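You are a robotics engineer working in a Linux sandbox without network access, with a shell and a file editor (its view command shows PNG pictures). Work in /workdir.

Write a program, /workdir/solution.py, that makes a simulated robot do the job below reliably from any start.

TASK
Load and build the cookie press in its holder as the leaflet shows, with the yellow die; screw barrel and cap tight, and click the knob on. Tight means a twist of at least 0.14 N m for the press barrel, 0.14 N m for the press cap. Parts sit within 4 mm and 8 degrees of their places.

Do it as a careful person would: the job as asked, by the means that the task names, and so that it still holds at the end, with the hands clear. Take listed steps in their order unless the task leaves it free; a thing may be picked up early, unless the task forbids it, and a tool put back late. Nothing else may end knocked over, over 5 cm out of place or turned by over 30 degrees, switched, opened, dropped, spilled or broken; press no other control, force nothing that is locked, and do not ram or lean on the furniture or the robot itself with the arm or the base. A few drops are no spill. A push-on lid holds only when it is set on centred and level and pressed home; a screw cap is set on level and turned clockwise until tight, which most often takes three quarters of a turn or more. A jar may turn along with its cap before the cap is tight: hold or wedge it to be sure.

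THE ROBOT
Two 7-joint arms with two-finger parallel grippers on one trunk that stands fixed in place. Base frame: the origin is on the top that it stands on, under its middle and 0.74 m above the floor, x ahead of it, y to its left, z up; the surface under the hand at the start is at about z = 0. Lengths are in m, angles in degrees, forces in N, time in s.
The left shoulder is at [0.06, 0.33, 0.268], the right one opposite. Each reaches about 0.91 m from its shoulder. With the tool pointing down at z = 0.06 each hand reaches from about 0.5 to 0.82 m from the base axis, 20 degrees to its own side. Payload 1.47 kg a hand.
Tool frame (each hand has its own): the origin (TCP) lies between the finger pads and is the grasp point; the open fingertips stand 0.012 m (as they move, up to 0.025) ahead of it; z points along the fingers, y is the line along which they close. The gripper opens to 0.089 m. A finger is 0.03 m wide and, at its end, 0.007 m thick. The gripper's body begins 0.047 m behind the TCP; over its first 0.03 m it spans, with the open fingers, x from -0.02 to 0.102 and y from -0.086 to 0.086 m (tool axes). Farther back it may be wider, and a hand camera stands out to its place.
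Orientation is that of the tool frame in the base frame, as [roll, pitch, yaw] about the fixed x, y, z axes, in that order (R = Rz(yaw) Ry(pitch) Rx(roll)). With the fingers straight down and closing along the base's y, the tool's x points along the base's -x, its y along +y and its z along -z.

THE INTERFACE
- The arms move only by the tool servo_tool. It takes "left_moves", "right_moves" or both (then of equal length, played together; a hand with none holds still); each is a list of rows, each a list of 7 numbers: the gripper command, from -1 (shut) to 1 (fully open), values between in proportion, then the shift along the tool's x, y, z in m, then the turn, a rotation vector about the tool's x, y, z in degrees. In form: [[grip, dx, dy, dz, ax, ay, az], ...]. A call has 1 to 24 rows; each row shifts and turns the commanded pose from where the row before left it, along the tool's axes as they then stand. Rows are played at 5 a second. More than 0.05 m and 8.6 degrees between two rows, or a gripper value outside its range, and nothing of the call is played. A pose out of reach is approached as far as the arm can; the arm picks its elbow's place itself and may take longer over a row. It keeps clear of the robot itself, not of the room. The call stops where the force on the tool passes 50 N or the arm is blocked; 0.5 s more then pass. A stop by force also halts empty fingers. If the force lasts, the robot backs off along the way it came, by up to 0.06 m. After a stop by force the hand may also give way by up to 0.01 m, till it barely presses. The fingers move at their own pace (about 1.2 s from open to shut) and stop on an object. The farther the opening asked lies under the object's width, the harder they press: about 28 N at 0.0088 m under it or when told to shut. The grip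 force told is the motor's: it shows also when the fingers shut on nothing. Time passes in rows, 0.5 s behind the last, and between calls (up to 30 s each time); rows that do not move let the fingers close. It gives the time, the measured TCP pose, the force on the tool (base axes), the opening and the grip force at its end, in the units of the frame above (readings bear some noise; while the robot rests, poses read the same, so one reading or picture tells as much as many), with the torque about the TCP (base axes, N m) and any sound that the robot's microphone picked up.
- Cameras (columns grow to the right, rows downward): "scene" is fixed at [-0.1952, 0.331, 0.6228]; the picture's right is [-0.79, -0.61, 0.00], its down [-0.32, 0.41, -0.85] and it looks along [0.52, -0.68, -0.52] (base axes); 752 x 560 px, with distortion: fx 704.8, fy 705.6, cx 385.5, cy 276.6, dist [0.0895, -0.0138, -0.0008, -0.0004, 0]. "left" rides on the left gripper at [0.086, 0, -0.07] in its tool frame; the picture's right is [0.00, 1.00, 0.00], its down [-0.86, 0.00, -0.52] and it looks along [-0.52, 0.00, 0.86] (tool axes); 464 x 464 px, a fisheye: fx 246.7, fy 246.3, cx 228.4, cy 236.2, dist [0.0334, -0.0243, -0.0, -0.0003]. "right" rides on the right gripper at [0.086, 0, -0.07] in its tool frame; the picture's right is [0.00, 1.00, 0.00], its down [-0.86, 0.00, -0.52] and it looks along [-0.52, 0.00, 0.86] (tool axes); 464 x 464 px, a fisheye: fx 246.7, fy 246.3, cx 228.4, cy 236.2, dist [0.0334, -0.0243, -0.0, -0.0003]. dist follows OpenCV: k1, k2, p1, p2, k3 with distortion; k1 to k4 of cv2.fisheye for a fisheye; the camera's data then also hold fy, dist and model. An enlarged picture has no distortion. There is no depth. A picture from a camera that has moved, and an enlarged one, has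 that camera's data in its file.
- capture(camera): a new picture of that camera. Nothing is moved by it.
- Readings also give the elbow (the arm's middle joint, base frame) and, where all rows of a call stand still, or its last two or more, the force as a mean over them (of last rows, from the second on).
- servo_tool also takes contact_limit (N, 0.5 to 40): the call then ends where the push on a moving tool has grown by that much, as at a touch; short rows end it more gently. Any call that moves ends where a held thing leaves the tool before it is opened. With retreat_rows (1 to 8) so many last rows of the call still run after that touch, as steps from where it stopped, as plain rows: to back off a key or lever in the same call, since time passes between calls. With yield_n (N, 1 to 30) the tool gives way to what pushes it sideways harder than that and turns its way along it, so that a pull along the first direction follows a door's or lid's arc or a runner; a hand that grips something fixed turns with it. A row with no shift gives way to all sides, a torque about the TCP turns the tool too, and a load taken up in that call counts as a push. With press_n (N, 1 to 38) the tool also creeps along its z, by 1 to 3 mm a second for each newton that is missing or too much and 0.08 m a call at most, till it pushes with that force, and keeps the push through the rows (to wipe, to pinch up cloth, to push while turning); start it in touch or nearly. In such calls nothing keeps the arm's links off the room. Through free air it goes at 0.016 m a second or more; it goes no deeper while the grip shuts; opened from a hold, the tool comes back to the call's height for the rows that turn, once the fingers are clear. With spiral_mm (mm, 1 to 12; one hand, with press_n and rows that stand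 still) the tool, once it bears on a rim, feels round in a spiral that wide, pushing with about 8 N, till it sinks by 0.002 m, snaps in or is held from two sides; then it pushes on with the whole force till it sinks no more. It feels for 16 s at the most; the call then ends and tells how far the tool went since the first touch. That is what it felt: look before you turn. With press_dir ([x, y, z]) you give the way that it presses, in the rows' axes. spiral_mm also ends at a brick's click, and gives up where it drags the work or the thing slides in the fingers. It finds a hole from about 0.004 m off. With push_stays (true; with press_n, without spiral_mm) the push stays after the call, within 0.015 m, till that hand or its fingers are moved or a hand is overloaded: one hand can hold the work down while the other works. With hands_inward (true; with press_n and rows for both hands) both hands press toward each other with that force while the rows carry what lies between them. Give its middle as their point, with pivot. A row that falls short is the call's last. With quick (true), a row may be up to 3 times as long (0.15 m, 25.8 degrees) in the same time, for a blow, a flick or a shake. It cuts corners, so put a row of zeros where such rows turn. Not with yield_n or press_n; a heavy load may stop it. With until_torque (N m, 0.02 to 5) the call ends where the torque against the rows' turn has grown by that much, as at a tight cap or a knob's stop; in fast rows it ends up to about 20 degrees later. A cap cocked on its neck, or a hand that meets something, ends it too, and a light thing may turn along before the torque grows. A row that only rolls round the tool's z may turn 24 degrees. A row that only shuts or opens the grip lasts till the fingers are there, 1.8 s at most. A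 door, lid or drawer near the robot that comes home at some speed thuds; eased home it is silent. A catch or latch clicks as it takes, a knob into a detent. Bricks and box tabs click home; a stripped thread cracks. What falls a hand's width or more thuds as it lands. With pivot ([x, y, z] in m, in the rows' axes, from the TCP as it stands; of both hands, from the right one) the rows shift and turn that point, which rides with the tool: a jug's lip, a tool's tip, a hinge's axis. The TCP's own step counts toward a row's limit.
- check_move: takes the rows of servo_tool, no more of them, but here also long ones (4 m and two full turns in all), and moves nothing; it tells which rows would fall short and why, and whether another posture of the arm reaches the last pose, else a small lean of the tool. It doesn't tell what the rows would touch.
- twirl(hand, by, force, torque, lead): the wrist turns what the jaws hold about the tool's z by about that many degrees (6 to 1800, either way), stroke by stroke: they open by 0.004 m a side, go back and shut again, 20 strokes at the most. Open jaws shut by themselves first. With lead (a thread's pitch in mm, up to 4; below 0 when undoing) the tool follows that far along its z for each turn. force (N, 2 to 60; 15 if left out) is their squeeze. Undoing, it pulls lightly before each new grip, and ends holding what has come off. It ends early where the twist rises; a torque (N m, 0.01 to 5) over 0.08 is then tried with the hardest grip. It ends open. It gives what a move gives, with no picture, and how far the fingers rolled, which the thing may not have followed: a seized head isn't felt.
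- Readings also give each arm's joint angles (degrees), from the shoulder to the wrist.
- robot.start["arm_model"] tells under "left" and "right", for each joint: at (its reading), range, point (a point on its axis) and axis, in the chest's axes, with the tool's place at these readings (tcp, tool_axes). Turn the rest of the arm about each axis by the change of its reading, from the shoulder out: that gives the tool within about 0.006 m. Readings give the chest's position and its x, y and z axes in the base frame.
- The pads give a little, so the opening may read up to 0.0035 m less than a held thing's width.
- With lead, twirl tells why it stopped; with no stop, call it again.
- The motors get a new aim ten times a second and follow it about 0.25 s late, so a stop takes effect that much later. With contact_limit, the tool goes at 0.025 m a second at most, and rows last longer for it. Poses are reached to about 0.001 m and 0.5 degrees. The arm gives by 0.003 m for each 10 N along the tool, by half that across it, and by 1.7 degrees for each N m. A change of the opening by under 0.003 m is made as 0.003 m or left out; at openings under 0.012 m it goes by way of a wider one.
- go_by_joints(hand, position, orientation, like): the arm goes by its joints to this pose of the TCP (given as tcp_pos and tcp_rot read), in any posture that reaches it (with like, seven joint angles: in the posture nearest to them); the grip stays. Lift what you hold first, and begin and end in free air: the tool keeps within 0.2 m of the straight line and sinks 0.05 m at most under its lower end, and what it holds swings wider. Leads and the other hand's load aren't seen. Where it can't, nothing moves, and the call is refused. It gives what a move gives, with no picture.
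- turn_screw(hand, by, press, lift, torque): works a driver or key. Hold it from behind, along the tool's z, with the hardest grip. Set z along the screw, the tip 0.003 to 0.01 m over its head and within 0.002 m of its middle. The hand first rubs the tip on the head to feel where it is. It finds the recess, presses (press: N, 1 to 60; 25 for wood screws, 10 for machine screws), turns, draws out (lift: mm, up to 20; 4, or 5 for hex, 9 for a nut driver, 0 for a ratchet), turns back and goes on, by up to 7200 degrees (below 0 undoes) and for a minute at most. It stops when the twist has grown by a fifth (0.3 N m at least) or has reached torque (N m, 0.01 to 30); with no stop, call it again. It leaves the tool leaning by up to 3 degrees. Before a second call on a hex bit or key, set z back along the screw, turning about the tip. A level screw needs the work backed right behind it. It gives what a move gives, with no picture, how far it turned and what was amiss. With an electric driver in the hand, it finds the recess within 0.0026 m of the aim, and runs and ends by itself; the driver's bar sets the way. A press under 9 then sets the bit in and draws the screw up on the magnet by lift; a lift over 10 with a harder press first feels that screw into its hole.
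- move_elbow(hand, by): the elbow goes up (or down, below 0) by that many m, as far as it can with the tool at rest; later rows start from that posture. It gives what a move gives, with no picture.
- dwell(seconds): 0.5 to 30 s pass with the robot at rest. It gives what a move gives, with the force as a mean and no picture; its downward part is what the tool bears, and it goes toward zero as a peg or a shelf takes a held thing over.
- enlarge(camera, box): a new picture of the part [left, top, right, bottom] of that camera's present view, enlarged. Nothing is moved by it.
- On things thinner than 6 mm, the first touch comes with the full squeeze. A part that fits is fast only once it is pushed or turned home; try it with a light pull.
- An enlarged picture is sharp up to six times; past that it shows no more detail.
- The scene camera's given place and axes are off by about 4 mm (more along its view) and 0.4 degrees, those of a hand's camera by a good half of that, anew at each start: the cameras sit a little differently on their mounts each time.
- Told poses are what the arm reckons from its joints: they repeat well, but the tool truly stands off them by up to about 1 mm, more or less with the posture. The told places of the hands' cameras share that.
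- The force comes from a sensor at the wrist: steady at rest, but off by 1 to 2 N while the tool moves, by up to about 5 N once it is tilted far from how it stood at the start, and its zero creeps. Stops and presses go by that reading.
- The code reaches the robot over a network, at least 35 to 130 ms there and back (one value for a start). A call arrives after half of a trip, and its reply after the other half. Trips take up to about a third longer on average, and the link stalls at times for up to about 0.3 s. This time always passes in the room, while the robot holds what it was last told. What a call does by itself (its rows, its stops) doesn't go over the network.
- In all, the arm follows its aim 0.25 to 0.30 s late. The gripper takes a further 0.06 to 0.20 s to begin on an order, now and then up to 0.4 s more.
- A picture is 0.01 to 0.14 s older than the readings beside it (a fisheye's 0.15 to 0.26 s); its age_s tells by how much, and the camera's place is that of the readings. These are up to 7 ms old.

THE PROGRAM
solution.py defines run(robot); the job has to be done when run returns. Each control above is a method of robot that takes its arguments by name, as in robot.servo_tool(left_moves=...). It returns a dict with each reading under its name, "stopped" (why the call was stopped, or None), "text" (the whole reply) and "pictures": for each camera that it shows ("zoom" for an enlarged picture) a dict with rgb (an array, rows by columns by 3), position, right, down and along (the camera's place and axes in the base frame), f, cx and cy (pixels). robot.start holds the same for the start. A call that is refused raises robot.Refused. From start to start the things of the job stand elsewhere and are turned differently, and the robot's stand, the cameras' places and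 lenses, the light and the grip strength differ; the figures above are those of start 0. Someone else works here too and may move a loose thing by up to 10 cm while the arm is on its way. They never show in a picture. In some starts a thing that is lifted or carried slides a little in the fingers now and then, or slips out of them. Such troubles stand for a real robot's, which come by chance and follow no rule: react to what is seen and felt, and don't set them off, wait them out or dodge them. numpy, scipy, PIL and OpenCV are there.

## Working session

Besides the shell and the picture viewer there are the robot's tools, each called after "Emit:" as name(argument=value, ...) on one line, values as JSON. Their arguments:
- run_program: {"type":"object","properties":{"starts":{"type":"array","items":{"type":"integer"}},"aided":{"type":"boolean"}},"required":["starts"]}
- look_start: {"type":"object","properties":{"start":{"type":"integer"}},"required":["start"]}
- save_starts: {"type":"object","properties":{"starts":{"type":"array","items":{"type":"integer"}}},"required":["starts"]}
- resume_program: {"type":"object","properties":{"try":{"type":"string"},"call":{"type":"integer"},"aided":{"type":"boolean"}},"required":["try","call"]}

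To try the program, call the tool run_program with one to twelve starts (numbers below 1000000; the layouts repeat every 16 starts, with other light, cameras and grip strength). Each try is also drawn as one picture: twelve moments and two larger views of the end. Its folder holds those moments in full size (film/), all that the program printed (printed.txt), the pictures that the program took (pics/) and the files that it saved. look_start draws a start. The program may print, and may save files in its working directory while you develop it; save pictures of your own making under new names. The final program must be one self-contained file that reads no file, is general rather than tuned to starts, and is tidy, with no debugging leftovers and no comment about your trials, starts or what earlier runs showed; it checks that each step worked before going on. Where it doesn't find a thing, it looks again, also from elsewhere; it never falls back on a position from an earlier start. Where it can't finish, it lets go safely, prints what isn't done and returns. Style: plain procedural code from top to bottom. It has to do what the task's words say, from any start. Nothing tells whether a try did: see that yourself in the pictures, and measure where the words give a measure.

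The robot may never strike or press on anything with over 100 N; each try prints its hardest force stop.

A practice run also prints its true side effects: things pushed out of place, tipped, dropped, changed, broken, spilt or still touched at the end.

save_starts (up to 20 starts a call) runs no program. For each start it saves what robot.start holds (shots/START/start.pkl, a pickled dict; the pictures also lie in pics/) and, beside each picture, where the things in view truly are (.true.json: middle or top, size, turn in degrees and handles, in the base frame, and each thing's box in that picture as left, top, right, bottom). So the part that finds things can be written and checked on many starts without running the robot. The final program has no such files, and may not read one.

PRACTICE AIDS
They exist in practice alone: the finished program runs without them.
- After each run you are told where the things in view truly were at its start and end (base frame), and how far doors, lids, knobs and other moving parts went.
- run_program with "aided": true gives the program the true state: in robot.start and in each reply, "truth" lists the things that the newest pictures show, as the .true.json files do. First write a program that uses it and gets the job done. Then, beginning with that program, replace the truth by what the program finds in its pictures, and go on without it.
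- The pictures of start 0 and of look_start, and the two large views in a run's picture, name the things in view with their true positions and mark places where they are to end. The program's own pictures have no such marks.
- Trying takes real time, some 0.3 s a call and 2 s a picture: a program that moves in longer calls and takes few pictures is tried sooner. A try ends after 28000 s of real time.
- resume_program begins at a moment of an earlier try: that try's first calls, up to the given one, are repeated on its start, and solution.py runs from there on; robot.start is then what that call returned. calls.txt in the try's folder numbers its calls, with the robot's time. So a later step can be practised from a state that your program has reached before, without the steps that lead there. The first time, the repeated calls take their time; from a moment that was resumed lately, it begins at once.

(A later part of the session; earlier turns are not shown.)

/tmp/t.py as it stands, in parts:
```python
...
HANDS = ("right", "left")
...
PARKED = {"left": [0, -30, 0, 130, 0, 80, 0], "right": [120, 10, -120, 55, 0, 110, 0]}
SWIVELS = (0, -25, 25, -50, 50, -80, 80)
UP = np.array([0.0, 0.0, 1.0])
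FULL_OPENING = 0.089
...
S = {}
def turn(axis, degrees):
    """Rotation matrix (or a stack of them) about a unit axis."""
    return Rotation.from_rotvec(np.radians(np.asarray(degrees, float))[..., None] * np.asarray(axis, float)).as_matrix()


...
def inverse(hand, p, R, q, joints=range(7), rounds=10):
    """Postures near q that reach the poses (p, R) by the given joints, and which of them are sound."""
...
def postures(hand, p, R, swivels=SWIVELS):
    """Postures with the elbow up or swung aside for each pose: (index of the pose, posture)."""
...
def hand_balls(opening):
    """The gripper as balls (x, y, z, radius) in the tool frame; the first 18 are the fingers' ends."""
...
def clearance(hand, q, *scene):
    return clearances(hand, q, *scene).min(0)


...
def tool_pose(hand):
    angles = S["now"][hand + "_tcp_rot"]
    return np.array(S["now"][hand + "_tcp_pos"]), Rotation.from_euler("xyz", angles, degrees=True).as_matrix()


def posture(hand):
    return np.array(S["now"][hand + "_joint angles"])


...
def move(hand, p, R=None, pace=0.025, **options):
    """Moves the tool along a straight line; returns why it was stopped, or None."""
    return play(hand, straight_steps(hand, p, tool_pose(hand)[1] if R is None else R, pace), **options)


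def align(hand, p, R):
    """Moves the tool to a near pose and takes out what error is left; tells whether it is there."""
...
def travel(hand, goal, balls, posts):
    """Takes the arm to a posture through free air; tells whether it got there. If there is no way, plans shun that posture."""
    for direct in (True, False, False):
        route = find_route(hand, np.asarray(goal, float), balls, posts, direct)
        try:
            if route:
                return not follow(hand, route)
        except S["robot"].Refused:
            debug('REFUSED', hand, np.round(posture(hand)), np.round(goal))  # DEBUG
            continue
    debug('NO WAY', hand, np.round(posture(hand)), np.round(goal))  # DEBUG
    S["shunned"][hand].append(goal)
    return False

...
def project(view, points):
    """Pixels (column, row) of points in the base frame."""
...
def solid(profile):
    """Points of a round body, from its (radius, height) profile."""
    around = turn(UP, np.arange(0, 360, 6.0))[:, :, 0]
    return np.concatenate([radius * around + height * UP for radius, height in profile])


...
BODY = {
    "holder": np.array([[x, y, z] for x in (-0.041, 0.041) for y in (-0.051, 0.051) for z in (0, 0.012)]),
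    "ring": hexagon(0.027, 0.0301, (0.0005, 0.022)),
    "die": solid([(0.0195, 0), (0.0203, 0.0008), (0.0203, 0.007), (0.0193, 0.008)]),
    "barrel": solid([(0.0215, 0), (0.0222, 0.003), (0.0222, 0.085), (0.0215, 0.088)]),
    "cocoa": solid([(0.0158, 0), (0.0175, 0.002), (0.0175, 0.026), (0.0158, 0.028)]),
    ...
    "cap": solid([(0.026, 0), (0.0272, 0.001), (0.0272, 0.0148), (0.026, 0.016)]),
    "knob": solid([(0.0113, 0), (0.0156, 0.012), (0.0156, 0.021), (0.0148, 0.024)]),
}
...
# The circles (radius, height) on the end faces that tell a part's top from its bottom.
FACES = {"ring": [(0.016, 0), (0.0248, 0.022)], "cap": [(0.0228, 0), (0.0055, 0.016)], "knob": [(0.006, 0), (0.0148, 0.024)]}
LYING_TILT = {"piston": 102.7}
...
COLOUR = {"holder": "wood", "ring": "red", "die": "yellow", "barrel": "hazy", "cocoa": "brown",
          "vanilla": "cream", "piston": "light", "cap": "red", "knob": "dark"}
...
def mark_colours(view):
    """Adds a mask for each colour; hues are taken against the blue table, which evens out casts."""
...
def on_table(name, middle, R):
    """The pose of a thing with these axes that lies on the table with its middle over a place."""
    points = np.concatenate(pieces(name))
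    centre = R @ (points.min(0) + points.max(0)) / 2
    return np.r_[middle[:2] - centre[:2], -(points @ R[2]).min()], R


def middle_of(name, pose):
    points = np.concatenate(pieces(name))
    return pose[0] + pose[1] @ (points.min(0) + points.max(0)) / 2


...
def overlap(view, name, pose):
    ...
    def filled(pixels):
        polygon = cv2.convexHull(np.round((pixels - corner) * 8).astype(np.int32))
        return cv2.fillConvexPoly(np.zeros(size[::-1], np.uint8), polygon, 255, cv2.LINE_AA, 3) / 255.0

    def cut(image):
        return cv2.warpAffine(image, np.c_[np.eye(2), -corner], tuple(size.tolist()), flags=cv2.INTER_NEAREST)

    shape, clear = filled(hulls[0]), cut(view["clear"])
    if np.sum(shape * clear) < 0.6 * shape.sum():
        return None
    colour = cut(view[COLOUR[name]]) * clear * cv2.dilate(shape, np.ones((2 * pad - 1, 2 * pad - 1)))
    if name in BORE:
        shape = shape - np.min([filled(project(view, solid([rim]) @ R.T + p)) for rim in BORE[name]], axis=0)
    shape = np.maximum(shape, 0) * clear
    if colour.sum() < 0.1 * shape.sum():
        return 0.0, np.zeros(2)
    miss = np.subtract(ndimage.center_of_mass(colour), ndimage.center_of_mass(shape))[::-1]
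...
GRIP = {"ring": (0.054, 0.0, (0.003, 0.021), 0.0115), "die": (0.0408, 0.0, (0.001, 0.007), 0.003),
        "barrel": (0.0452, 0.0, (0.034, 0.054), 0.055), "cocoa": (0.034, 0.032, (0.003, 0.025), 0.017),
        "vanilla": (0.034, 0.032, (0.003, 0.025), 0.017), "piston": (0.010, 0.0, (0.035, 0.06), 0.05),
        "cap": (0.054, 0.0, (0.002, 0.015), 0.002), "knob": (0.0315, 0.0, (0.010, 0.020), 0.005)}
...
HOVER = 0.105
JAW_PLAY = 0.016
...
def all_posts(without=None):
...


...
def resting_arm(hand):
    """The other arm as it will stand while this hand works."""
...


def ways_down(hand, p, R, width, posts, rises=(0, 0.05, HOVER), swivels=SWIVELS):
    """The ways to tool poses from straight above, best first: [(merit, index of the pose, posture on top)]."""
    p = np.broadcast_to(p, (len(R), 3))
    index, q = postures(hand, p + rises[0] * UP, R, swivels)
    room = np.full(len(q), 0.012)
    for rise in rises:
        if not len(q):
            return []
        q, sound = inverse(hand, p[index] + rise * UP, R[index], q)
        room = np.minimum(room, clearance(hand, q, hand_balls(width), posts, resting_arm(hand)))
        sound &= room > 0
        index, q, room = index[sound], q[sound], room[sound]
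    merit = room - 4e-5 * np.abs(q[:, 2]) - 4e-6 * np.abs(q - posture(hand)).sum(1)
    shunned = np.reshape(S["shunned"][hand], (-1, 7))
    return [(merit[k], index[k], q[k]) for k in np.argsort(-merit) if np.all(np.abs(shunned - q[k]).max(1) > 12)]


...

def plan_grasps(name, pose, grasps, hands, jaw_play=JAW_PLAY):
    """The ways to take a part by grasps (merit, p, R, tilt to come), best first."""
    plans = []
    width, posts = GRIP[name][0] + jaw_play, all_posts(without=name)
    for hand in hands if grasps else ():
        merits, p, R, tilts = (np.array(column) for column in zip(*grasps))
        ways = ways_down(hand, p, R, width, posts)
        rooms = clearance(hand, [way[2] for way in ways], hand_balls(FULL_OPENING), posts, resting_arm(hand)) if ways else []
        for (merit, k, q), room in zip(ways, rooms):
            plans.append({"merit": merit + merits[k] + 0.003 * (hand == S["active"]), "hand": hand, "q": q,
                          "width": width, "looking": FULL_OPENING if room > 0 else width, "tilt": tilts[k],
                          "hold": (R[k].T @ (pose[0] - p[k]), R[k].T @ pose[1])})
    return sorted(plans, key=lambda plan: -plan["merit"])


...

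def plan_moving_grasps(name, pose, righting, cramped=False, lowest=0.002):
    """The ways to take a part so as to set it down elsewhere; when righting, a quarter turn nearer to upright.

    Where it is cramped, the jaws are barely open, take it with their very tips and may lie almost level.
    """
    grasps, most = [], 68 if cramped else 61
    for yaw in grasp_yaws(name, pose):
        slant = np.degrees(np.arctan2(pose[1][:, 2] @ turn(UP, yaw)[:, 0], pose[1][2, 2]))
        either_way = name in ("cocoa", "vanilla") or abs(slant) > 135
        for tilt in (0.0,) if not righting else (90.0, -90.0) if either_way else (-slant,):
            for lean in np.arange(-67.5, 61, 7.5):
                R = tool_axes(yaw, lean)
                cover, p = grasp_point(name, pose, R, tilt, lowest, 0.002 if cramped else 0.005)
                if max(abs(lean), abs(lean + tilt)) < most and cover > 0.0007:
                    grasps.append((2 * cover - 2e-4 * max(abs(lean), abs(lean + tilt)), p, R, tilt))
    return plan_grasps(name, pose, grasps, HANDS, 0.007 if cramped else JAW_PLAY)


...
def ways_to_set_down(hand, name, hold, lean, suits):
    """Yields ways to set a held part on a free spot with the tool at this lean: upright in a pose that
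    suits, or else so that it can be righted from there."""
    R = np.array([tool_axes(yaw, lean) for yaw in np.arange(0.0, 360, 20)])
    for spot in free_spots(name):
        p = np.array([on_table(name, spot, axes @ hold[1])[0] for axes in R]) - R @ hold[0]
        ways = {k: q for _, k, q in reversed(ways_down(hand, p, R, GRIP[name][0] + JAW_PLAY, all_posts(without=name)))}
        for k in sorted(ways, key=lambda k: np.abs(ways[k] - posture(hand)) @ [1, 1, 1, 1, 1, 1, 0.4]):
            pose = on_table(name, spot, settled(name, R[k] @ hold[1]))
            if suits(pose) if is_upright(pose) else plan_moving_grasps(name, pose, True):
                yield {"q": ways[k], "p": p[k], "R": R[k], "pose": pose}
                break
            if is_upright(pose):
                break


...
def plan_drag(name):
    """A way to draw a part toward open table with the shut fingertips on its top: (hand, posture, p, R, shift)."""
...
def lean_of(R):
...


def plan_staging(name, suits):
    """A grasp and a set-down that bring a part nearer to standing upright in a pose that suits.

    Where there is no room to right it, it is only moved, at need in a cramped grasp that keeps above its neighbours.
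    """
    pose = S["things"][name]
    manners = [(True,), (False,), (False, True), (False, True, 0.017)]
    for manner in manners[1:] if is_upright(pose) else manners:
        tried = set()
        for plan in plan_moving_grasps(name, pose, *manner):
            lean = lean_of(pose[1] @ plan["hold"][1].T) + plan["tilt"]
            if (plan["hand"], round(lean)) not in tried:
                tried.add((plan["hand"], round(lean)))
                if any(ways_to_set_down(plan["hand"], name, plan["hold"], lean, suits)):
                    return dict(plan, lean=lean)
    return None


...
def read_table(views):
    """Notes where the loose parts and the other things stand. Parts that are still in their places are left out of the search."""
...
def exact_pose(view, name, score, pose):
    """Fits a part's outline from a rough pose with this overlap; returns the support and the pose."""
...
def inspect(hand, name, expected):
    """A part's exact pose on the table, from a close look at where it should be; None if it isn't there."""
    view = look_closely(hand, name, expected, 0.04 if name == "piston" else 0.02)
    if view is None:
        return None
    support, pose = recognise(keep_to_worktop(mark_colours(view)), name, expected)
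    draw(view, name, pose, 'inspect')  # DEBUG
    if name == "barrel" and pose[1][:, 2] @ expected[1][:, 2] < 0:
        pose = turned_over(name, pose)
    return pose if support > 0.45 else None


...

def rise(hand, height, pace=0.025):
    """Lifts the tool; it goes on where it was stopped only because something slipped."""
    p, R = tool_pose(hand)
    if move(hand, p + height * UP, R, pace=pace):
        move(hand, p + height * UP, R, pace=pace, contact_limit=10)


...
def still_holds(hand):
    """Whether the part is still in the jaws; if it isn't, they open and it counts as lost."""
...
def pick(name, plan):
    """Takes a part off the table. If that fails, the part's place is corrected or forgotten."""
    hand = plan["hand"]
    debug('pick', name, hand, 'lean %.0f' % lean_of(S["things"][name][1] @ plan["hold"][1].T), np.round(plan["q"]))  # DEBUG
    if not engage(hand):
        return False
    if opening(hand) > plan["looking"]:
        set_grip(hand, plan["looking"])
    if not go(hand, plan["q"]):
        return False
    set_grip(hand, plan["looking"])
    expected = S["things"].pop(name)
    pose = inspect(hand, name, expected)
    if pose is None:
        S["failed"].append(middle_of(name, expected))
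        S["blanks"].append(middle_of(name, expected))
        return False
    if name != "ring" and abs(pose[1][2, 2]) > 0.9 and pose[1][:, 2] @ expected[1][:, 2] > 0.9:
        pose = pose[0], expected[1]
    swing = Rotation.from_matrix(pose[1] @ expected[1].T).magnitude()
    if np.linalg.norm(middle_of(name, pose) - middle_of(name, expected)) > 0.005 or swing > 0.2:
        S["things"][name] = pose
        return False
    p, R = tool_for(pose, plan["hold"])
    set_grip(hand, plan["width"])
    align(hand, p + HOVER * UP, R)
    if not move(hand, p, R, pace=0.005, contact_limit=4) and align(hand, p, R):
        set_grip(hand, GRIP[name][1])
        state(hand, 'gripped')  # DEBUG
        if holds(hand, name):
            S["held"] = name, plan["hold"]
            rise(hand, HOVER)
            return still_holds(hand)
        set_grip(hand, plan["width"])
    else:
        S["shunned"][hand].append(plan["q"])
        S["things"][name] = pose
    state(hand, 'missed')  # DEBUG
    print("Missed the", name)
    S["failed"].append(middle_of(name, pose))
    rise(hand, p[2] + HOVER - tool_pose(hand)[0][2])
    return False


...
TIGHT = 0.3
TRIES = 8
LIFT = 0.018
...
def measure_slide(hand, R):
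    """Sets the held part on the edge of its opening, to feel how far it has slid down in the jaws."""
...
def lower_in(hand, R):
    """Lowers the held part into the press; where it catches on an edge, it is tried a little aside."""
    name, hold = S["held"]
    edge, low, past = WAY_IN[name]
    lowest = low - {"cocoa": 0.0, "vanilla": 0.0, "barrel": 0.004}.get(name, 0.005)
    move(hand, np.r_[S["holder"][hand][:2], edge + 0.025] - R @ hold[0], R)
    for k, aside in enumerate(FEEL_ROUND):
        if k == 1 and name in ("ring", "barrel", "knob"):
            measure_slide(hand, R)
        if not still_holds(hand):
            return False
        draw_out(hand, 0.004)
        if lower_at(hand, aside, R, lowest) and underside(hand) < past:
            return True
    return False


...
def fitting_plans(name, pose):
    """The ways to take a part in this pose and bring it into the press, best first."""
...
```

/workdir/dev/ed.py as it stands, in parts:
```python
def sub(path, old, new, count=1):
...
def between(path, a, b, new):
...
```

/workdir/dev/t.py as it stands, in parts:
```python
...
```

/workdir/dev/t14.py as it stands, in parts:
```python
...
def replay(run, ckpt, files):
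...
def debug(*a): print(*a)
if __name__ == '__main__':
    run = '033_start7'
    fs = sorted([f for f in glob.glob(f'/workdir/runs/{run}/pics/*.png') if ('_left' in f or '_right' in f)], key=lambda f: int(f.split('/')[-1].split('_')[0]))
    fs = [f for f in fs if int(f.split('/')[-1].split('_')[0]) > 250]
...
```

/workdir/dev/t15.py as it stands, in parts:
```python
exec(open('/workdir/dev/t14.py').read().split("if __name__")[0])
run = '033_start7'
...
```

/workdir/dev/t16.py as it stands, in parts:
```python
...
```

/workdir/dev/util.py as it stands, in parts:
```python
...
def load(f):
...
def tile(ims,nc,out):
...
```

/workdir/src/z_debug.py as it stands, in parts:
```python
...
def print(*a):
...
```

View /workdir/v/a.png

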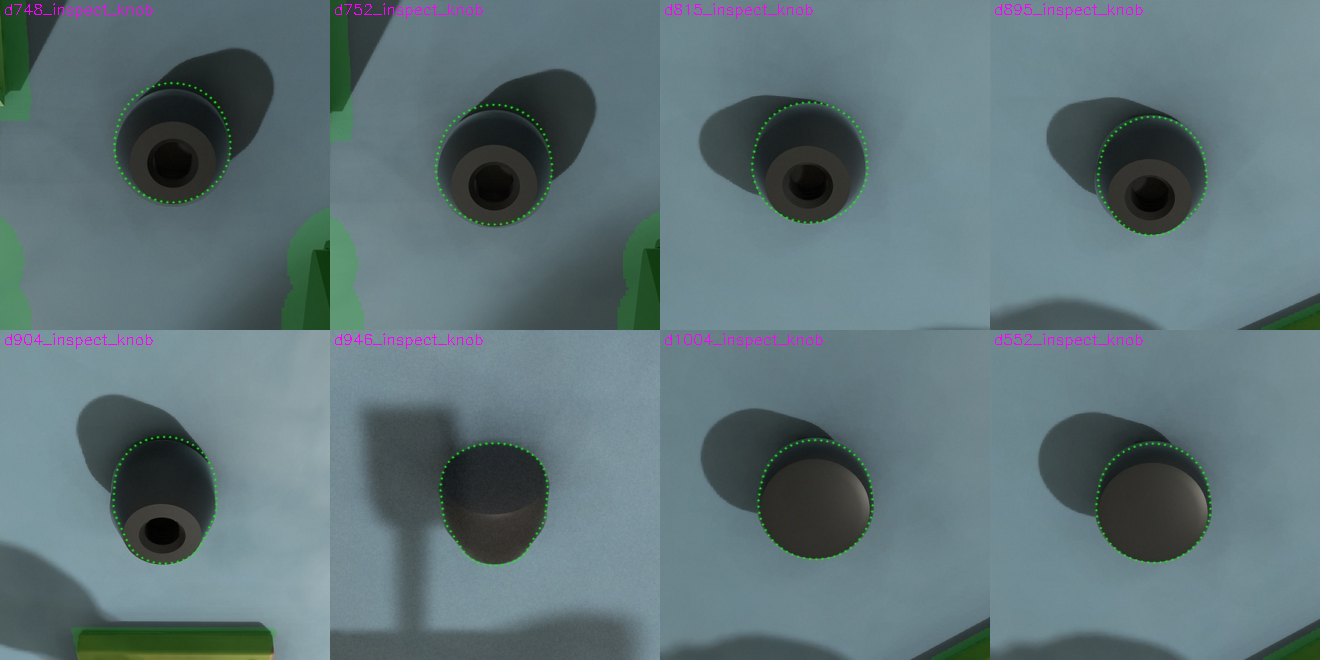

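```bash
cd /workdir; cat > dev/t23.py <<'EOF'
import pickle,sys,glob,itertools
exec(open('/workdir/dev/util.py').read())
def debug(*a): pass
D=[]
for k in (748,752,815,895,904):
    d=pickle.load(open(f'/workdir/runs/043_start6/d{k}_inspect_knob.pkl','rb')); S['table']=d['table']
    v=mark_colours(dict(d['view'],rgb=d['rgb'],clear=d['clear'].astype(np.float32)))
    D.append((v,np.array(d['truth']['centre'])))
res=[]
for r0,mid,face in itertools.product((0.0105,0.011,0.0115),([(0.0156,0.012)],[(0.0135,0.005),(0.0153,0.012),(0.0157,0.017)],[(0.013,0.004),(0.015,0.01),(0.0157,0.016)],[(0.0133,0.006),(0.015,0.012),(0.0157,0.018)]),(0.0055,0.0065,0.007,0.011)):
    BODY['knob']=solid([(r0,0)]+mid+[(0.0156,0.021),(0.0148,0.024)]); FACES['knob'][0]=(face,0)
    s=[exact_pose(v,'knob',1,on_table('knob',c,turn([1,0,0],180.)))[0] for v,c in D]
    res.append((np.mean(s),r0,mid,face,np.round(s,2)))
for r in sorted(res,key=lambda r:-r[0])[:14]: print(r)
EOF
cat src/[a-i]_*.py dev/t23.py > /tmp/t.py; time python3 /tmp/t.py
```

```text
(np.float64(0.845), 0.011, [(0.0133, 0.006), (0.015, 0.012), (0.0157, 0.018)], 0.007, array([0.82, 0.83, 0.88, 0.9 , 0.79]))
(np.float64(0.8433333333333334), 0.011, [(0.0156, 0.012)], 0.007, array([0.86, 0.82, 0.85, 0.84, 0.84]))
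(np.float64(0.8266666666666665), 0.011, [(0.013, 0.004), (0.015, 0.01), (0.0157, 0.016)], 0.007, array([0.81, 0.86, 0.82, 0.83, 0.81]))
(np.float64(0.8233333333333335), 0.011, [(0.0135, 0.005), (0.0153, 0.012), (0.0157, 0.017)], 0.007, array([0.85, 0.84, 0.78, 0.8 , 0.84]))
(np.float64(0.8233333333333335), 0.0115, [(0.0156, 0.012)], 0.007, array([0.86, 0.87, 0.77, 0.8 , 0.82]))
(np.float64(0.8066666666666666), 0.0115, [(0.013, 0.004), (0.015, 0.01), (0.0157, 0.016)], 0.007, array([0.81, 0.86, 0.79, 0.79, 0.78]))
(np.float64(0.8033333333333335), 0.0115, [(0.0133, 0.006), (0.015, 0.012), (0.0157, 0.018)], 0.007, array([0.84, 0.87, 0.77, 0.8 , 0.74]))
(np.float64(0.8033333333333333), 0.0115, [(0.0135, 0.005), (0.0153, 0.012), (0.0157, 0.017)], 0.007, array([0.85, 0.84, 0.75, 0.79, 0.78]))
(np.float64(0.7999999999999999), 0.0105, [(0.013, 0.004), (0.015, 0.01), (0.0157, 0.016)], 0.007, array([0.81, 0.86, 0.81, 0.79, 0.73]))
(np.float64(0.795), 0.0105, [(0.0135, 0.005), (0.0153, 0.012), (0.0157, 0.017)], 0.007, array([0.85, 0.84, 0.78, 0.76, 0.75]))
(np.float64(0.7883333333333333), 0.0115, [(0.0156, 0.012)], 0.0065, array([0.68, 0.68, 0.88, 0.89, 0.82]))
(np.float64(0.77), 0.0115, [(0.0133, 0.006), (0.015, 0.012), (0.0157, 0.018)], 0.0065, array([0.66, 0.71, 0.88, 0.86, 0.75]))
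(np.float64(0.755), 0.0105, [(0.0156, 0.012)], 0.007, array([0.86, 0.82, 0.72, 0.66, 0.72]))
(np.float64(0.75), 0.0105, [(0.0133, 0.006), (0.015, 0.012), (0.0157, 0.018)], 0.007, array([0.82, 0.83, 0.75, 0.7 , 0.64]))
real	0m1.805s
user	0m1.820s
sys	0m0.099s
```

```bash
cd /workdir; python3 - <<'EOF'
exec(open('/workdir/dev/ed.py').read())
sub('src/e_fit.py','solid([(0.0113, 0), (0.0156, 0.012)','solid([(0.0111, 0), (0.0156, 0.012)')
sub('src/e_fit.py','"knob": [(0.006, 0),','"knob": [(0.0069, 0),')
sub('src/h_hold.py','''    if name != "ring" and abs(pose[1][2, 2]) > 0.9 and pose[1][:, 2] @ expected[1][:, 2] > 0.9:
        pose = pose[0], expected[1]
''','''    # A round part's roll about its own axis doesn't matter.
    if name != "ring" and pose[1][:, 2] @ expected[1][:, 2] > 0.9:
        pose = pose[0], Rotation.from_rotvec(np.cross(expected[1][:, 2], pose[1][:, 2])).as_matrix() @ expected[1]
''')
sub('src/h_hold.py','''    if name == "barrel" and pose[1][:, 2] @ expected[1][:, 2] < 0:''','''    if name in ("barrel", "cocoa", "vanilla") and pose[1][:, 2] @ expected[1][:, 2] < -0.5:''')
sub('src/i_build.py','''        if k == 1 and name in ("ring", "barrel", "knob"):
            measure_slide(hand, R)
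''','''        if k == 1 and name in ("ring", "barrel", "knob") and still_holds(hand):
            measure_slide(hand, R)
''')
sub('src/i_build.py','TRIES = 8','TRIES = 16')
EOF
cat src/[a-i]_*.py dev/t8.py > /tmp/t.py; time python3 /tmp/t.py knob '0[234][0-9]_*'; for r in 0 3 12; do ls runs/043_start$r/pics | grep "left.png\|right.png" | sed 's/_.*//' | sort -n | tr '\n' ' '; echo; ls runs/043_start$r/s*.pkl | tr '\n' ' '; echo; done
```

```text
   037_start14/d513_inspect_knob.pkl true 0 expected 0 got 1 sup 0.85 err 2.2
   037_start15/d786_inspect_knob.pkl true 0 expected 0 got 0 sup 0.05 err 5.4
   037_start15/d822_inspect_knob.pkl true 0 expected 0 got 0 sup 0.05 err 4.2
   037_start15/d890_inspect_knob.pkl true 0 expected 0 got 0 sup 0.05 err 5.3
   037_start15/d931_inspect_knob.pkl true 0 expected 0 got 0 sup 0.05 err 4.7
   043_start6/d946_inspect_knob.pkl true 90 expected 0 got 0 sup 0.91 err 2.3
knob 1 180 support mean/min 84.0 5.0 err mean/max 1.5 5.4
knob 0 9 support mean/min 82.0 68.0 err mean/max 1.6 2.3
knob -1 15 support mean/min 86.0 81.0 err mean/max 1.0 1.4
000 000 008 010 012 015 026 028 031 033 154 156 158 161 171 173 175 177 182 184 187 189 199 201 204 207 212 214 216 219 228 230 233 235 269 272 274 276 286 288 290 292 415 417 419 421 431 433 435 437 441 443 446 449 459 461 463 465 469 471 474 476 485 487 489 491 503 505 507 509 518 520 522 525 529 531 533 535 544 546 548 551 555 557 559 561 570 572 574 576 588 590 592 594 603 605 607 610 614 616 619 621 630 632 634 636 641 643 645 647 656 658 660 662 672 675 677 679 688 690 692 694 698 700 702 704 714 716 718 720 724 726 728 730 739 741 743 746 757 759 761 763 772 774 776 778 782 785 787 789 798 800 802 804 808 810 812 814 822 825 827 829 839 841 843 845 854 856 858 860 
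runs/043_start0/s049_ring.pkl runs/043_start0/s101_die.pkl runs/043_start0/s123_die.pkl runs/043_start0/s211_barrel.pkl runs/043_start0/s228_barrel.pkl runs/043_start0/s332_cocoa.pkl runs/043_start0/s365_cocoa.pkl runs/043_start0/s449_cocoa.pkl runs/043_start0/s531_cocoa.pkl runs/043_start0/s613_cocoa.pkl runs/043_start0/s695_cocoa.pkl runs/043_start0/s775_cocoa.pkl runs/043_start0/s807_cocoa.pkl 
000 000 008 010 012 015 026 028 031 033 136 138 141 143 152 154 156 159 163 166 168 170 179 181 183 186 190 192 195 197 206 208 210 212 256 258 260 263 271 273 275 278 282 284 286 288 297 299 301 303 308 310 312 314 322 324 327 329 340 342 344 346 354 356 358 361 365 367 369 371 380 382 384 386 390 392 394 396 405 407 409 411 421 423 425 427 435 437 439 441 446 448 450 452 460 462 465 467 471 473 475 477 485 487 491 493 503 505 507 509 518 520 522 524 528 530 532 534 543 545 547 549 553 555 557 559 567 570 572 574 583 585 587 589 598 600 602 604 608 610 612 614 622 624 626 629 633 635 637 639 647 649 651 653 664 666 668 670 678 680 682 684 
runs/043_start3/s050_ring.pkl runs/043_start3/s083_die.pkl runs/043_start3/s109_die.pkl runs/043_start3/s192_barrel.pkl runs/043_start3/s218_barrel.pkl runs/043_start3/s295_barrel.pkl runs/043_start3/s373_barrel.pkl runs/043_start3/s451_barrel.pkl runs/043_start3/s529_barrel.pkl runs/043_start3/s606_barrel.pkl runs/043_start3/s636_barrel.pkl 
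000 000 008 010 012 015 027 029 032 034 172 174 176 178 188 191 193 195 200 202 204 206 216 218 220 223 227 229 231 234 243 246 248 251 261 263 265 267 277 279 281 283 288 290 292 294 304 306 308 310 314 316 320 323 334 337 339 341 352 354 356 358 368 370 372 374 378 380 382 384 395 397 399 401 406 408 410 413 423 425 427 430 441 443 446 448 457 459 461 463 648 650 652 654 664 666 668 670 
runs/043_start12/s050_ring.pkl runs/043_start12/s085_die.pkl runs/043_start12/s124_barrel.pkl runs/043_start12/s128_barrel.pkl runs/043_start12/s140_barrel.pkl runs/043_start12/s222_barrel.pkl runs/043_start12/s306_barrel.pkl runs/043_start12/s475_barrel.pkl runs/043_start12/s484_barrel.pkl runs/043_start12/s569_cocoa.pkl runs/043_start12/s591_cocoa.pkl runs/043_start12/s644_vanilla.pkl runs/043_start12/s675_piston.pkl runs/043_start12/s732_cap.pkl runs/043_start12/s802_knob.pkl 
real	1m4.234s
user	1m44.675s
sys	0m4.040s
```

```bash
cd /workdir; cat > dev/t22.py <<'EOF'
exec(open('/workdir/dev/t14.py').read().split("if __name__")[0].replace("q[0]; S","(q[0] if len(q) else PARKED[h]); S"))
def debug(*a): pass
def pics(run, a, b):
    fs = sorted([f for f in glob.glob(f'/workdir/runs/{run}/pics/*.png') if ('_left' in f or '_right' in f)], key=lambda f: int(f.split('/')[-1].split('_')[0]))
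    return [f for f in fs if a < int(f.split('/')[-1].split('_')[0]) <= b]
CASES=[('043_start12','s222_barrel.pkl',170,400,'barrel',(0.497,-0.316,0.022)),('043_start0','s449_cocoa.pkl',410,640,'cocoa',(0.064,-0.019,0.017)),('043_start3','s295_barrel.pkl',250,480,'barrel',(0.004,-0.074,0.022))]
if __name__=='__main__':
  ims=[]
  for run,ck,a,b,name,at in CASES:
    fs=pics(run,a,b); out=''
    for k in range(0,min(len(fs),48),8):
        views = replay(run, ck, fs[k:k+8])
        read_table(views)
        r=[(s,p) for s,n,p in S['ranked'] if n==name]
        out+=' | '+' '.join('%.2f e%.0f u%.0f'%(s,np.linalg.norm(middle_of(name,p)[:2]-at[:2])*1000,p[1][2,2]) for s,p in r)
        if k==0:
          for v in views:
            c = project(v, np.array(at)).astype(int)
            x = v['rgb'][:, :, ::-1].copy(); y = np.dstack([v['table'] * 200, v[COLOUR[name]] * 255, v[COLOUR[name]] * 255 + (1 - v['clear']) * 100]).clip(0, 255).astype(np.uint8)
            ims.append(np.vstack([cv2.resize(cv2.getRectSubPix(z, (80, 80), tuple(map(float, c))), (170, 170), interpolation=cv2.INTER_NEAREST) for z in (x, y)]))
    print(run,out,flush=True)
  tile(ims, 8, 'v/a.png')
EOF
sed -i 's/np.sum(shape \* clear) < 0.6 \* shape.sum()/np.sum(shape * clear) < 0.35 * shape.sum()/' src/f_find.py
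cat src/[a-i]_*.py dev/t22.py > /tmp/t.py; time python3 /tmp/t.py
```

```text
043_start12  | 0.92 e0 u0 | 0.92 e0 u0 | 0.92 e1 u0 | 0.92 e1 u0 | 0.92 e1 u0 | 0.93 e1 u0
043_start0  | 0.61 e5 u1 | 0.83 e4 u1 | 0.82 e4 u1 | 0.62 e5 u1 | 0.83 e6 u1 | 0.73 e4 u1
043_start3  | 0.80 e11 u0 0.50 e623 u0 0.49 e564 u1 | 0.93 e2 u0 0.46 e603 u1 | 0.93 e2 u0 0.48 e565 u1 | 0.80 e11 u0 0.49 e565 u1 0.48 e626 u0 | 0.94 e3 u0 | 0.94 e2 u0
real	0m19.824s
user	0m19.595s
sys	0m0.455s
```

View /workdir/v/a.png

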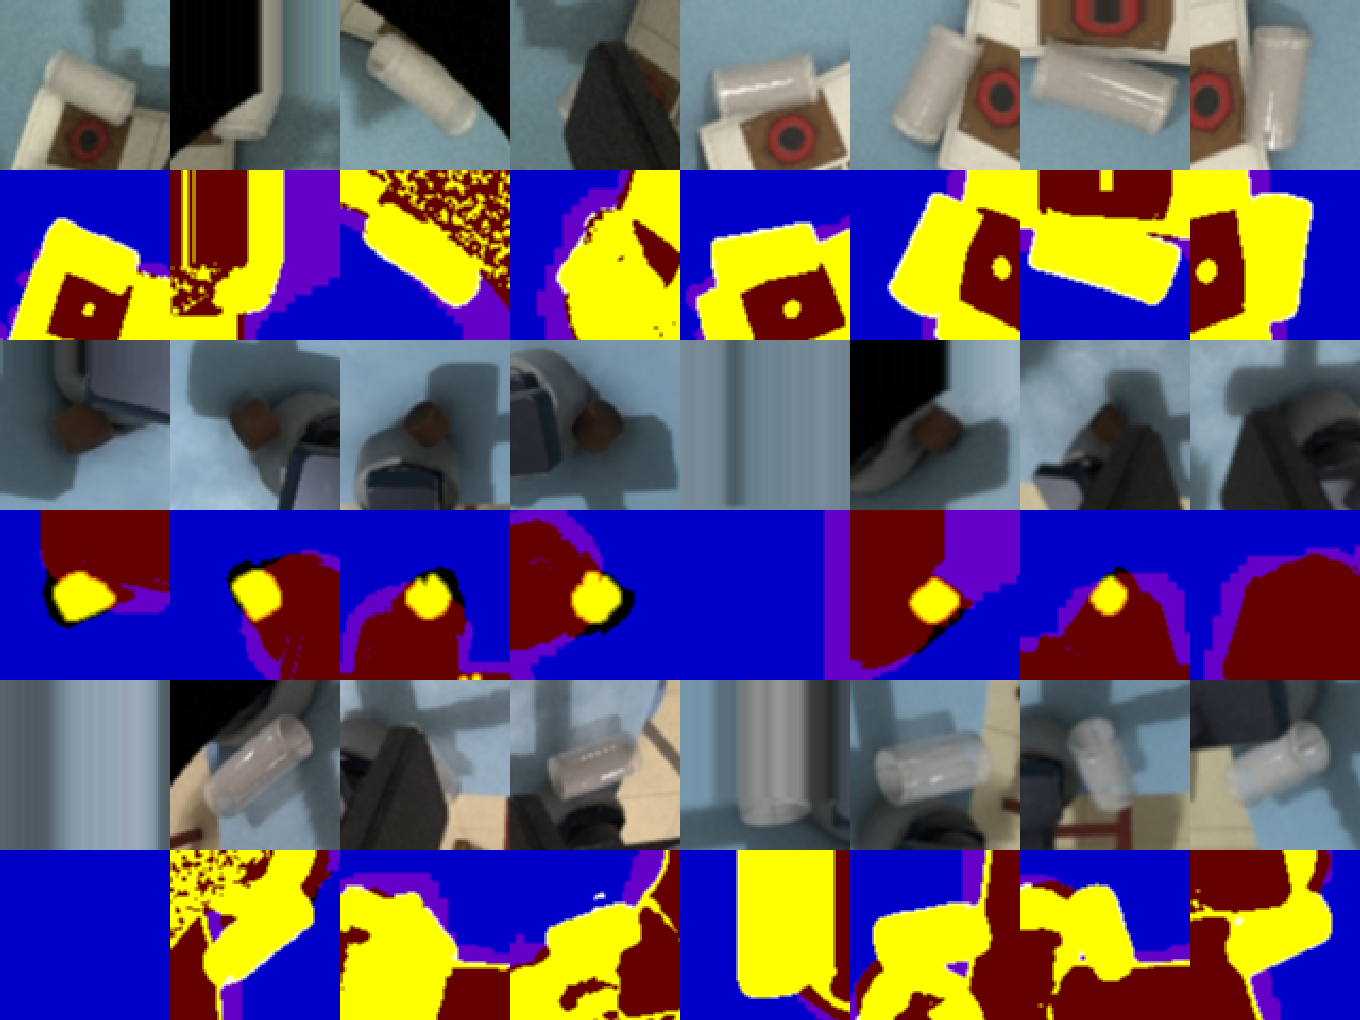

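```bash
cd /workdir; cat src/[a-i]_*.py dev/t16.py > /tmp/t1.py; python3 /tmp/t1.py | cut -c1-175 > /tmp/o1.txt &
cat > dev/t24.py <<'EOF'
exec(open('/workdir/dev/t22.py').read().split("if __name__=='__main__'")[0])
for (run,ck,a,b,name,at),yaw in zip(CASES,(163,126,-72)):
    views = replay(run, ck, pics(run,a,b)[8:16]); read_table(views)
    S['shunned']={h:[] for h in HANDS}
    found=S['things'][name]
    print(run,'found axis',np.round(found[1][:,2],2))
    for pose in [found]+[on_table(name,np.array(at),turn(UP,float(y))@turn([1,0,0],90.)) for y in ((yaw,yaw+90) if name=='cocoa' else ())]:
        S['things'][name]=pose; t0=time.time()
        f=fitting_plans(name,pose); p=plan_staging(name,anywhere); d=plan_drag(name)
        print('  ',np.round(pose[1][:,2],2),'fit',bool(f),'stage',p and (p['hand'],round(p['merit']*1000),round(p['lean']),p['tilt'],p['width'],np.round(p['q'])),'drag',d and (d[0],np.round(d[1]),round(lean_of(d[3])),d[4]),'%.1fs'%(time.time()-t0))
EOF
cat src/[a-i]_*.py dev/t24.py > /tmp/t.py; time python3 /tmp/t.py; wait; cat /tmp/o1.txt
```

```text
043_start12 found axis [0.26 0.97 0.  ]
   [0.26 0.97 0.  ] fit False stage None drag ('right', array([  2.,  -0.,  -0., 131.,  -0.,  49., -58.]), 0, array([-0.04,  0.  ,  0.  ])) 0.6s
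043_start0 found axis [0. 0. 1.]
   [0. 0. 1.] fit False stage None drag None 2.4s
   [0.81 0.59 0.  ] fit False stage None drag None 0.5s
   [-0.59  0.81  0.  ] fit False stage None drag None 0.5s
043_start3 found axis [0.97 0.26 0.  ]
   [0.97 0.26 0.  ] fit False stage None drag ('right', array([133., -43.,   0., 172., -48.,  60., 116.]), -40, array([ 0.0104, -0.0386,  0.    ])) 0.5s
16 wall -0.532:  hol 93/50 e0 u1 rin 76/67 e1 u1 die 90/50 e0 u1 bar 88/0 e1 u0 coc 78/0 e0 u1 van 88/0 e1 u1 pis 82/51 e1 u1 cap 91/64 e1 u1 kno 66/44 e2 u1 front [np.float64
17 wall -0.528:  hol 92/51 e1 u1 rin 80/55 e0 u1 die 89/50 e2 u1 bar 90/62 e1 u0 coc 77/59 e3 u1 van 88/0 e2 u1 pis 81/50 e3 u1 cap 92/64 e2 u1 kno 75/37 e2 u1 front [np.float
18 wall -0.626:  hol 86/77 e2 u1 rin 67/59 e3 u1 die 76/61 e1 u1 bar 83/47 e1 u0 coc 72/0 e1 u1 van 75/0 e3 u1 pis 74/65 e2 u1 cap 81/69 e6 u1 kno 63/37 e2 u1 front [np.float6
19 wall -0.630:  hol 92/58 e1 u1 rin 76/53 e1 u1 die 91/65 e2 u1 bar 94/50 e1 u0 coc 75/0 e2 u1 van 86/0 e2 u1 pis 84/69 e1 u1 cap 93/72 e2 u1 kno 70/0 e5 u1 front [np.float64
20 wall -0.532:  hol 92/50 e2 u1 rin 79/76 e1 u1 die 88/49 e2 u1 bar 88/0 e3 u0 coc 80/52 e3 u1 van 87/0 e2 u1 pis 80/50 e2 u1 cap 89/64 e0 u1 kno 74/40 e1 u1 front [np.float6
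21 wall -0.534:  hol 89/50 e3 u1 rin 72/65 e3 u1 die 79/48 e3 u1 bar 82/0 e3 u0 coc 74/0 e2 u1 van 79/0 e3 u1 pis 73/52 e0 u1 cap 83/63 e1 u1 kno 66/33 e3 u1 front [np.float64
22 wall -0.484:  hol 94/52 e1 u1 rin 80/66 e2 u1 die 91/50 e1 u1 bar 90/49 e1 u0 coc 77/0 e1 u1 van 87/0 e1 u1 pis 82/52 e1 u1 cap 91/69 e2 u1 kno 80/46 e1 u1 front [np.float6
23 wall -0.536:  hol 92/50 e1 u1 rin 69/63 e3 u1 die 70/45 e2 u1 bar 82/0 e3 u0 coc 79/53 e2 u1 van 87/0 e2 u1 pis 81/51 e2 u1 cap 87/60 e2 u1 kno 73/43 e0 u1 front [np.float6
24 wall -0.534:  hol 86/50 e2 u1 rin 66/61 e3 u1 die 76/59 e3 u1 bar 84/0 e1 u0 coc 70/0 e3 u1 van 80/0 e1 u1 pis 74/50 e4 u1 cap 84/57 e2 u1 kno 60/43 e2 u1 front [np.float64
25 wall -0.532:  hol 92/50 e1 u1 rin 73/53 e3 u1 die 86/46 e2 u1 bar 90/0 e2 u1 coc 78/54 e2 u1 van 86/0 e1 u1 pis 80/0 e1 u1 cap 92/65 e1 u1 kno 72/0 e0 u1 front [np.float64(
26 wall -0.486:  hol 90/51 e2 u1 rin 74/66 e2 u1 die 80/46 e1 u1 bar 86/0 e1 u0 coc 62/0 e0 u1 van 81/0 e2 u1 pis 80/52 e2 u1 cap 85/60 e3 u1 kno 71/0 e2 u1 front [np.float64(
27 wall -0.534:  hol 89/73 e2 u1 rin 77/72 e3 u1 die 87/55 e1 u1 bar 86/0 e1 u0 coc 77/0 e2 u1 van 78/0 e0 u1 pis 75/52 e1 u1 cap 84/65 e3 u1 kno 72/31 e1 u1 front [np.float64
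30 wall -0.486:  hol 94/51 e2 u1 rin 77/56 e3 u1 die 90/51 e1 u1 bar 91/0 e2 u0 coc 81/58 e2 u1 van 88/0 e3 u1 pis 81/51 e2 u1 cap 91/62 e3 u1 kno 67/0 e0 u1 front [np.float64
31 wall -0.534:  hol 92/88 e2 u1 rin 76/54 e3 u1 die 86/0 e2 u1 bar 90/0 e3 u0 coc 79/55 e2 u1 van 87/0 e2 u1 pis 80/50 e2 u1 cap 91/66 e1 u1 kno 64/0 e2 u1 front [np.float64(
real	0m8.229s
user	0m7.628s
sys	0m0.478s
```

```bash
cd /workdir; python3 - <<'EOF'
exec(open('/workdir/dev/ed.py').read())
sub('src/g_plan.py','''def ways_down(hand, p, R, width, posts, rises=(0, 0.05, HOVER), swivels=SWIVELS):
    """The ways to tool poses from straight above, best first: [(merit, index of the pose, posture on top)]."""
    p = np.broadcast_to(p, (len(R), 3))
    index, q = postures(hand, p + rises[0] * UP, R, swivels)''','''def ways_down(hand, p, R, width, posts, rises=(0, 0.05, HOVER), swivels=SWIVELS, up=UP):
    """The ways to tool poses from above, best first: [(merit, index of the pose, posture on top)]."""
    p, up = np.broadcast_to(p, (len(R), 3)), np.broadcast_to(up, (len(R), 3))
    index, q = postures(hand, p + rises[0] * up, R, swivels)''')
sub('src/g_plan.py','inverse(hand, p[index] + rise * UP, R[index], q)','inverse(hand, p[index] + rise * up[index], R[index], q)')
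sub('src/g_plan.py','''if np.all(np.abs(shunned - q[k]).max(1) > 12)]''','''if np.all(np.nanmax(np.abs(shunned - q[k]), axis=1) > 12)]''')
sub('src/c_move.py','''    S["shunned"][hand].append(goal)''','''    S["shunned"][hand].append(np.r_[goal[:6], np.nan])''')
sub('src/c_move.py','''If there is no way, plans shun that posture."""''','''

    If there is no way, later plans shun that posture at every roll of the wrist.
    """''')
sub('src/c_move.py','''tells whether it got there. \n''','''tells whether it got there.\n''')
between('src/g_plan.py','def plan_grasps(','    return sorted(plans, key=lambda plan: -plan["merit"])','''def plan_grasps(name, pose, grasps, hands, jaw_play=JAW_PLAY, slanting=False):
    """The ways to take a part by grasps (merit, p, R, tilt to come), best first. The hand comes straight
    down, or slanting along its fingers."""
    plans = []
    width, posts = GRIP[name][0] + jaw_play, all_posts(without=name)
    for hand in hands if grasps else ():
        merits, p, R, tilts = (np.array(column) for column in zip(*grasps))
        up = -R[:, :, 2] if slanting else np.tile(UP, (len(R), 1))
        ways = ways_down(hand, p, R, width, posts, up=up)
        rooms = clearance(hand, [way[2] for way in ways], hand_balls(FULL_OPENING), posts, resting_arm(hand)) if ways else []
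        for (merit, k, q), room in zip(ways, rooms):
            plans.append({"merit": merit + merits[k] + 0.003 * (hand == S["active"]), "hand": hand, "q": q, "up": up[k],
                          "width": width, "looking": FULL_OPENING if room > 0 else width, "tilt": tilts[k],
                          "hold": (R[k].T @ (pose[0] - p[k]), R[k].T @ pose[1])})
''')
sub('src/g_plan.py','def plan_moving_grasps(name, pose, righting, cramped=False, lowest=0.002):','def plan_moving_grasps(name, pose, righting=False, slanting=False, cramped=False, lowest=0.002):')
sub('src/g_plan.py','HANDS, 0.007 if cramped else JAW_PLAY)','HANDS, 0.007 if cramped else JAW_PLAY, slanting)')
sub('src/g_plan.py','''    manners = [(True,), (False,), (False, True), (False, True, 0.017)]
''','''    manners = [{"righting": True}, {}, {"slanting": True}, {"cramped": True}, {"cramped": True, "slanting": True},
               {"cramped": True, "lowest": 0.017}]
''')
sub('src/g_plan.py','plan_moving_grasps(name, pose, *manner)','plan_moving_grasps(name, pose, **manner)')
sub('src/g_plan.py','plan_moving_grasps(name, pose, True)','plan_moving_grasps(name, pose, righting=True)')
sub('src/i_build.py','plan_moving_grasps(name, pose, True)','plan_moving_grasps(name, pose, righting=True)')
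sub('src/h_hold.py','''def rise(hand, height, pace=0.025):
    """Lifts the tool; it goes on where it was stopped only because something slipped."""
    p, R = tool_pose(hand)
    if move(hand, p + height * UP, R, pace=pace):
        move(hand, p + height * UP, R, pace=pace, contact_limit=10)''','''def rise(hand, height, pace=0.025, up=UP):
    """Lifts the tool; it goes on where it was stopped only because something slipped."""
    p, R = tool_pose(hand)
    if move(hand, p + height * up, R, pace=pace):
        move(hand, p + height * up, R, pace=pace, contact_limit=10)''')
sub('src/h_hold.py','''    hand = plan["hand"]
    debug('pick',''','''    hand, up = plan["hand"], plan["up"]
    debug('pick',''')
sub('src/h_hold.py','align(hand, p + HOVER * UP, R)','align(hand, p + HOVER * up, R)')
sub('src/h_hold.py','''            rise(hand, HOVER)
            return still_holds(hand)''','''            rise(hand, HOVER, up=up)
            return still_holds(hand)''')
sub('src/h_hold.py','rise(hand, p[2] + HOVER - tool_pose(hand)[0][2])','rise(hand, HOVER - (tool_pose(hand)[0] - p) @ up, up=up)')
EOF
sed -n '/^def travel/,$p' src/c_move.py
cat src/[a-i]_*.py dev/t24.py > /tmp/t.py; time python3 /tmp/t.py
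```

```text
def travel(hand, goal, balls, posts):
    """Takes the arm to a posture through free air; tells whether it got there.

    If there is no way, later plans shun that posture at every roll of the wrist.
    """
    for direct in (True, False, False):
        route = find_route(hand, np.asarray(goal, float), balls, posts, direct)
        try:
            if route:
                return not follow(hand, route)
        except S["robot"].Refused:
            debug('REFUSED', hand, np.round(posture(hand)), np.round(goal))  # DEBUG
            continue
    debug('NO WAY', hand, np.round(posture(hand)), np.round(goal))  # DEBUG
    S["shunned"][hand].append(np.r_[goal[:6], np.nan])
    return False
043_start12 found axis [0.26 0.97 0.  ]
   [0.26 0.97 0.  ] fit False stage None drag ('right', array([  2.,  -0.,  -0., 131.,  -0.,  49., -58.]), 0, array([-0.04,  0.  ,  0.  ])) 0.7s
043_start0 found axis [0. 0. 1.]
   [0. 0. 1.] fit False stage None drag None 3.9s
   [0.81 0.59 0.  ] fit False stage None drag None 0.6s
   [-0.59  0.81  0.  ] fit False stage None drag None 0.6s
043_start3 found axis [0.97 0.26 0.  ]
   [0.97 0.26 0.  ] fit False stage None drag ('right', array([133., -43.,   0., 172., -48.,  60., 116.]), -40, array([ 0.0104, -0.0386,  0.    ])) 0.6s
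real	0m9.398s
user	0m9.055s
sys	0m0.637s
```

```bash
cd /workdir; wc -l src/*.py; cat dev/build.sh; ls
```

```text
   63 src/a_head.py
  185 src/b_arm.py
  129 src/c_move.py
  131 src/d_see.py
  115 src/e_fit.py
  246 src/f_find.py
  251 src/g_plan.py
  328 src/h_hold.py
  465 src/i_build.py
  129 src/z_debug.py
 2042 total
#!/bin/bash
# usage: [DROPS=0.3] dev/build.sh [run/state.pkl]
cd /workdir; cat src/*.py > solution.py
if [ -n "$1" ]; then sed -i "s#^RESUME = None#RESUME = '$1'#" solution.py; fi
if [ -n "$DROPS" ]; then sed -i "s#^DROPS = 0.0#DROPS = $DROPS#" solution.py; fi
python3 -m py_compile solution.py && rm -rf __pycache__
dev
pics
runs
shots
solution.py
src
src_027
start0
v
```

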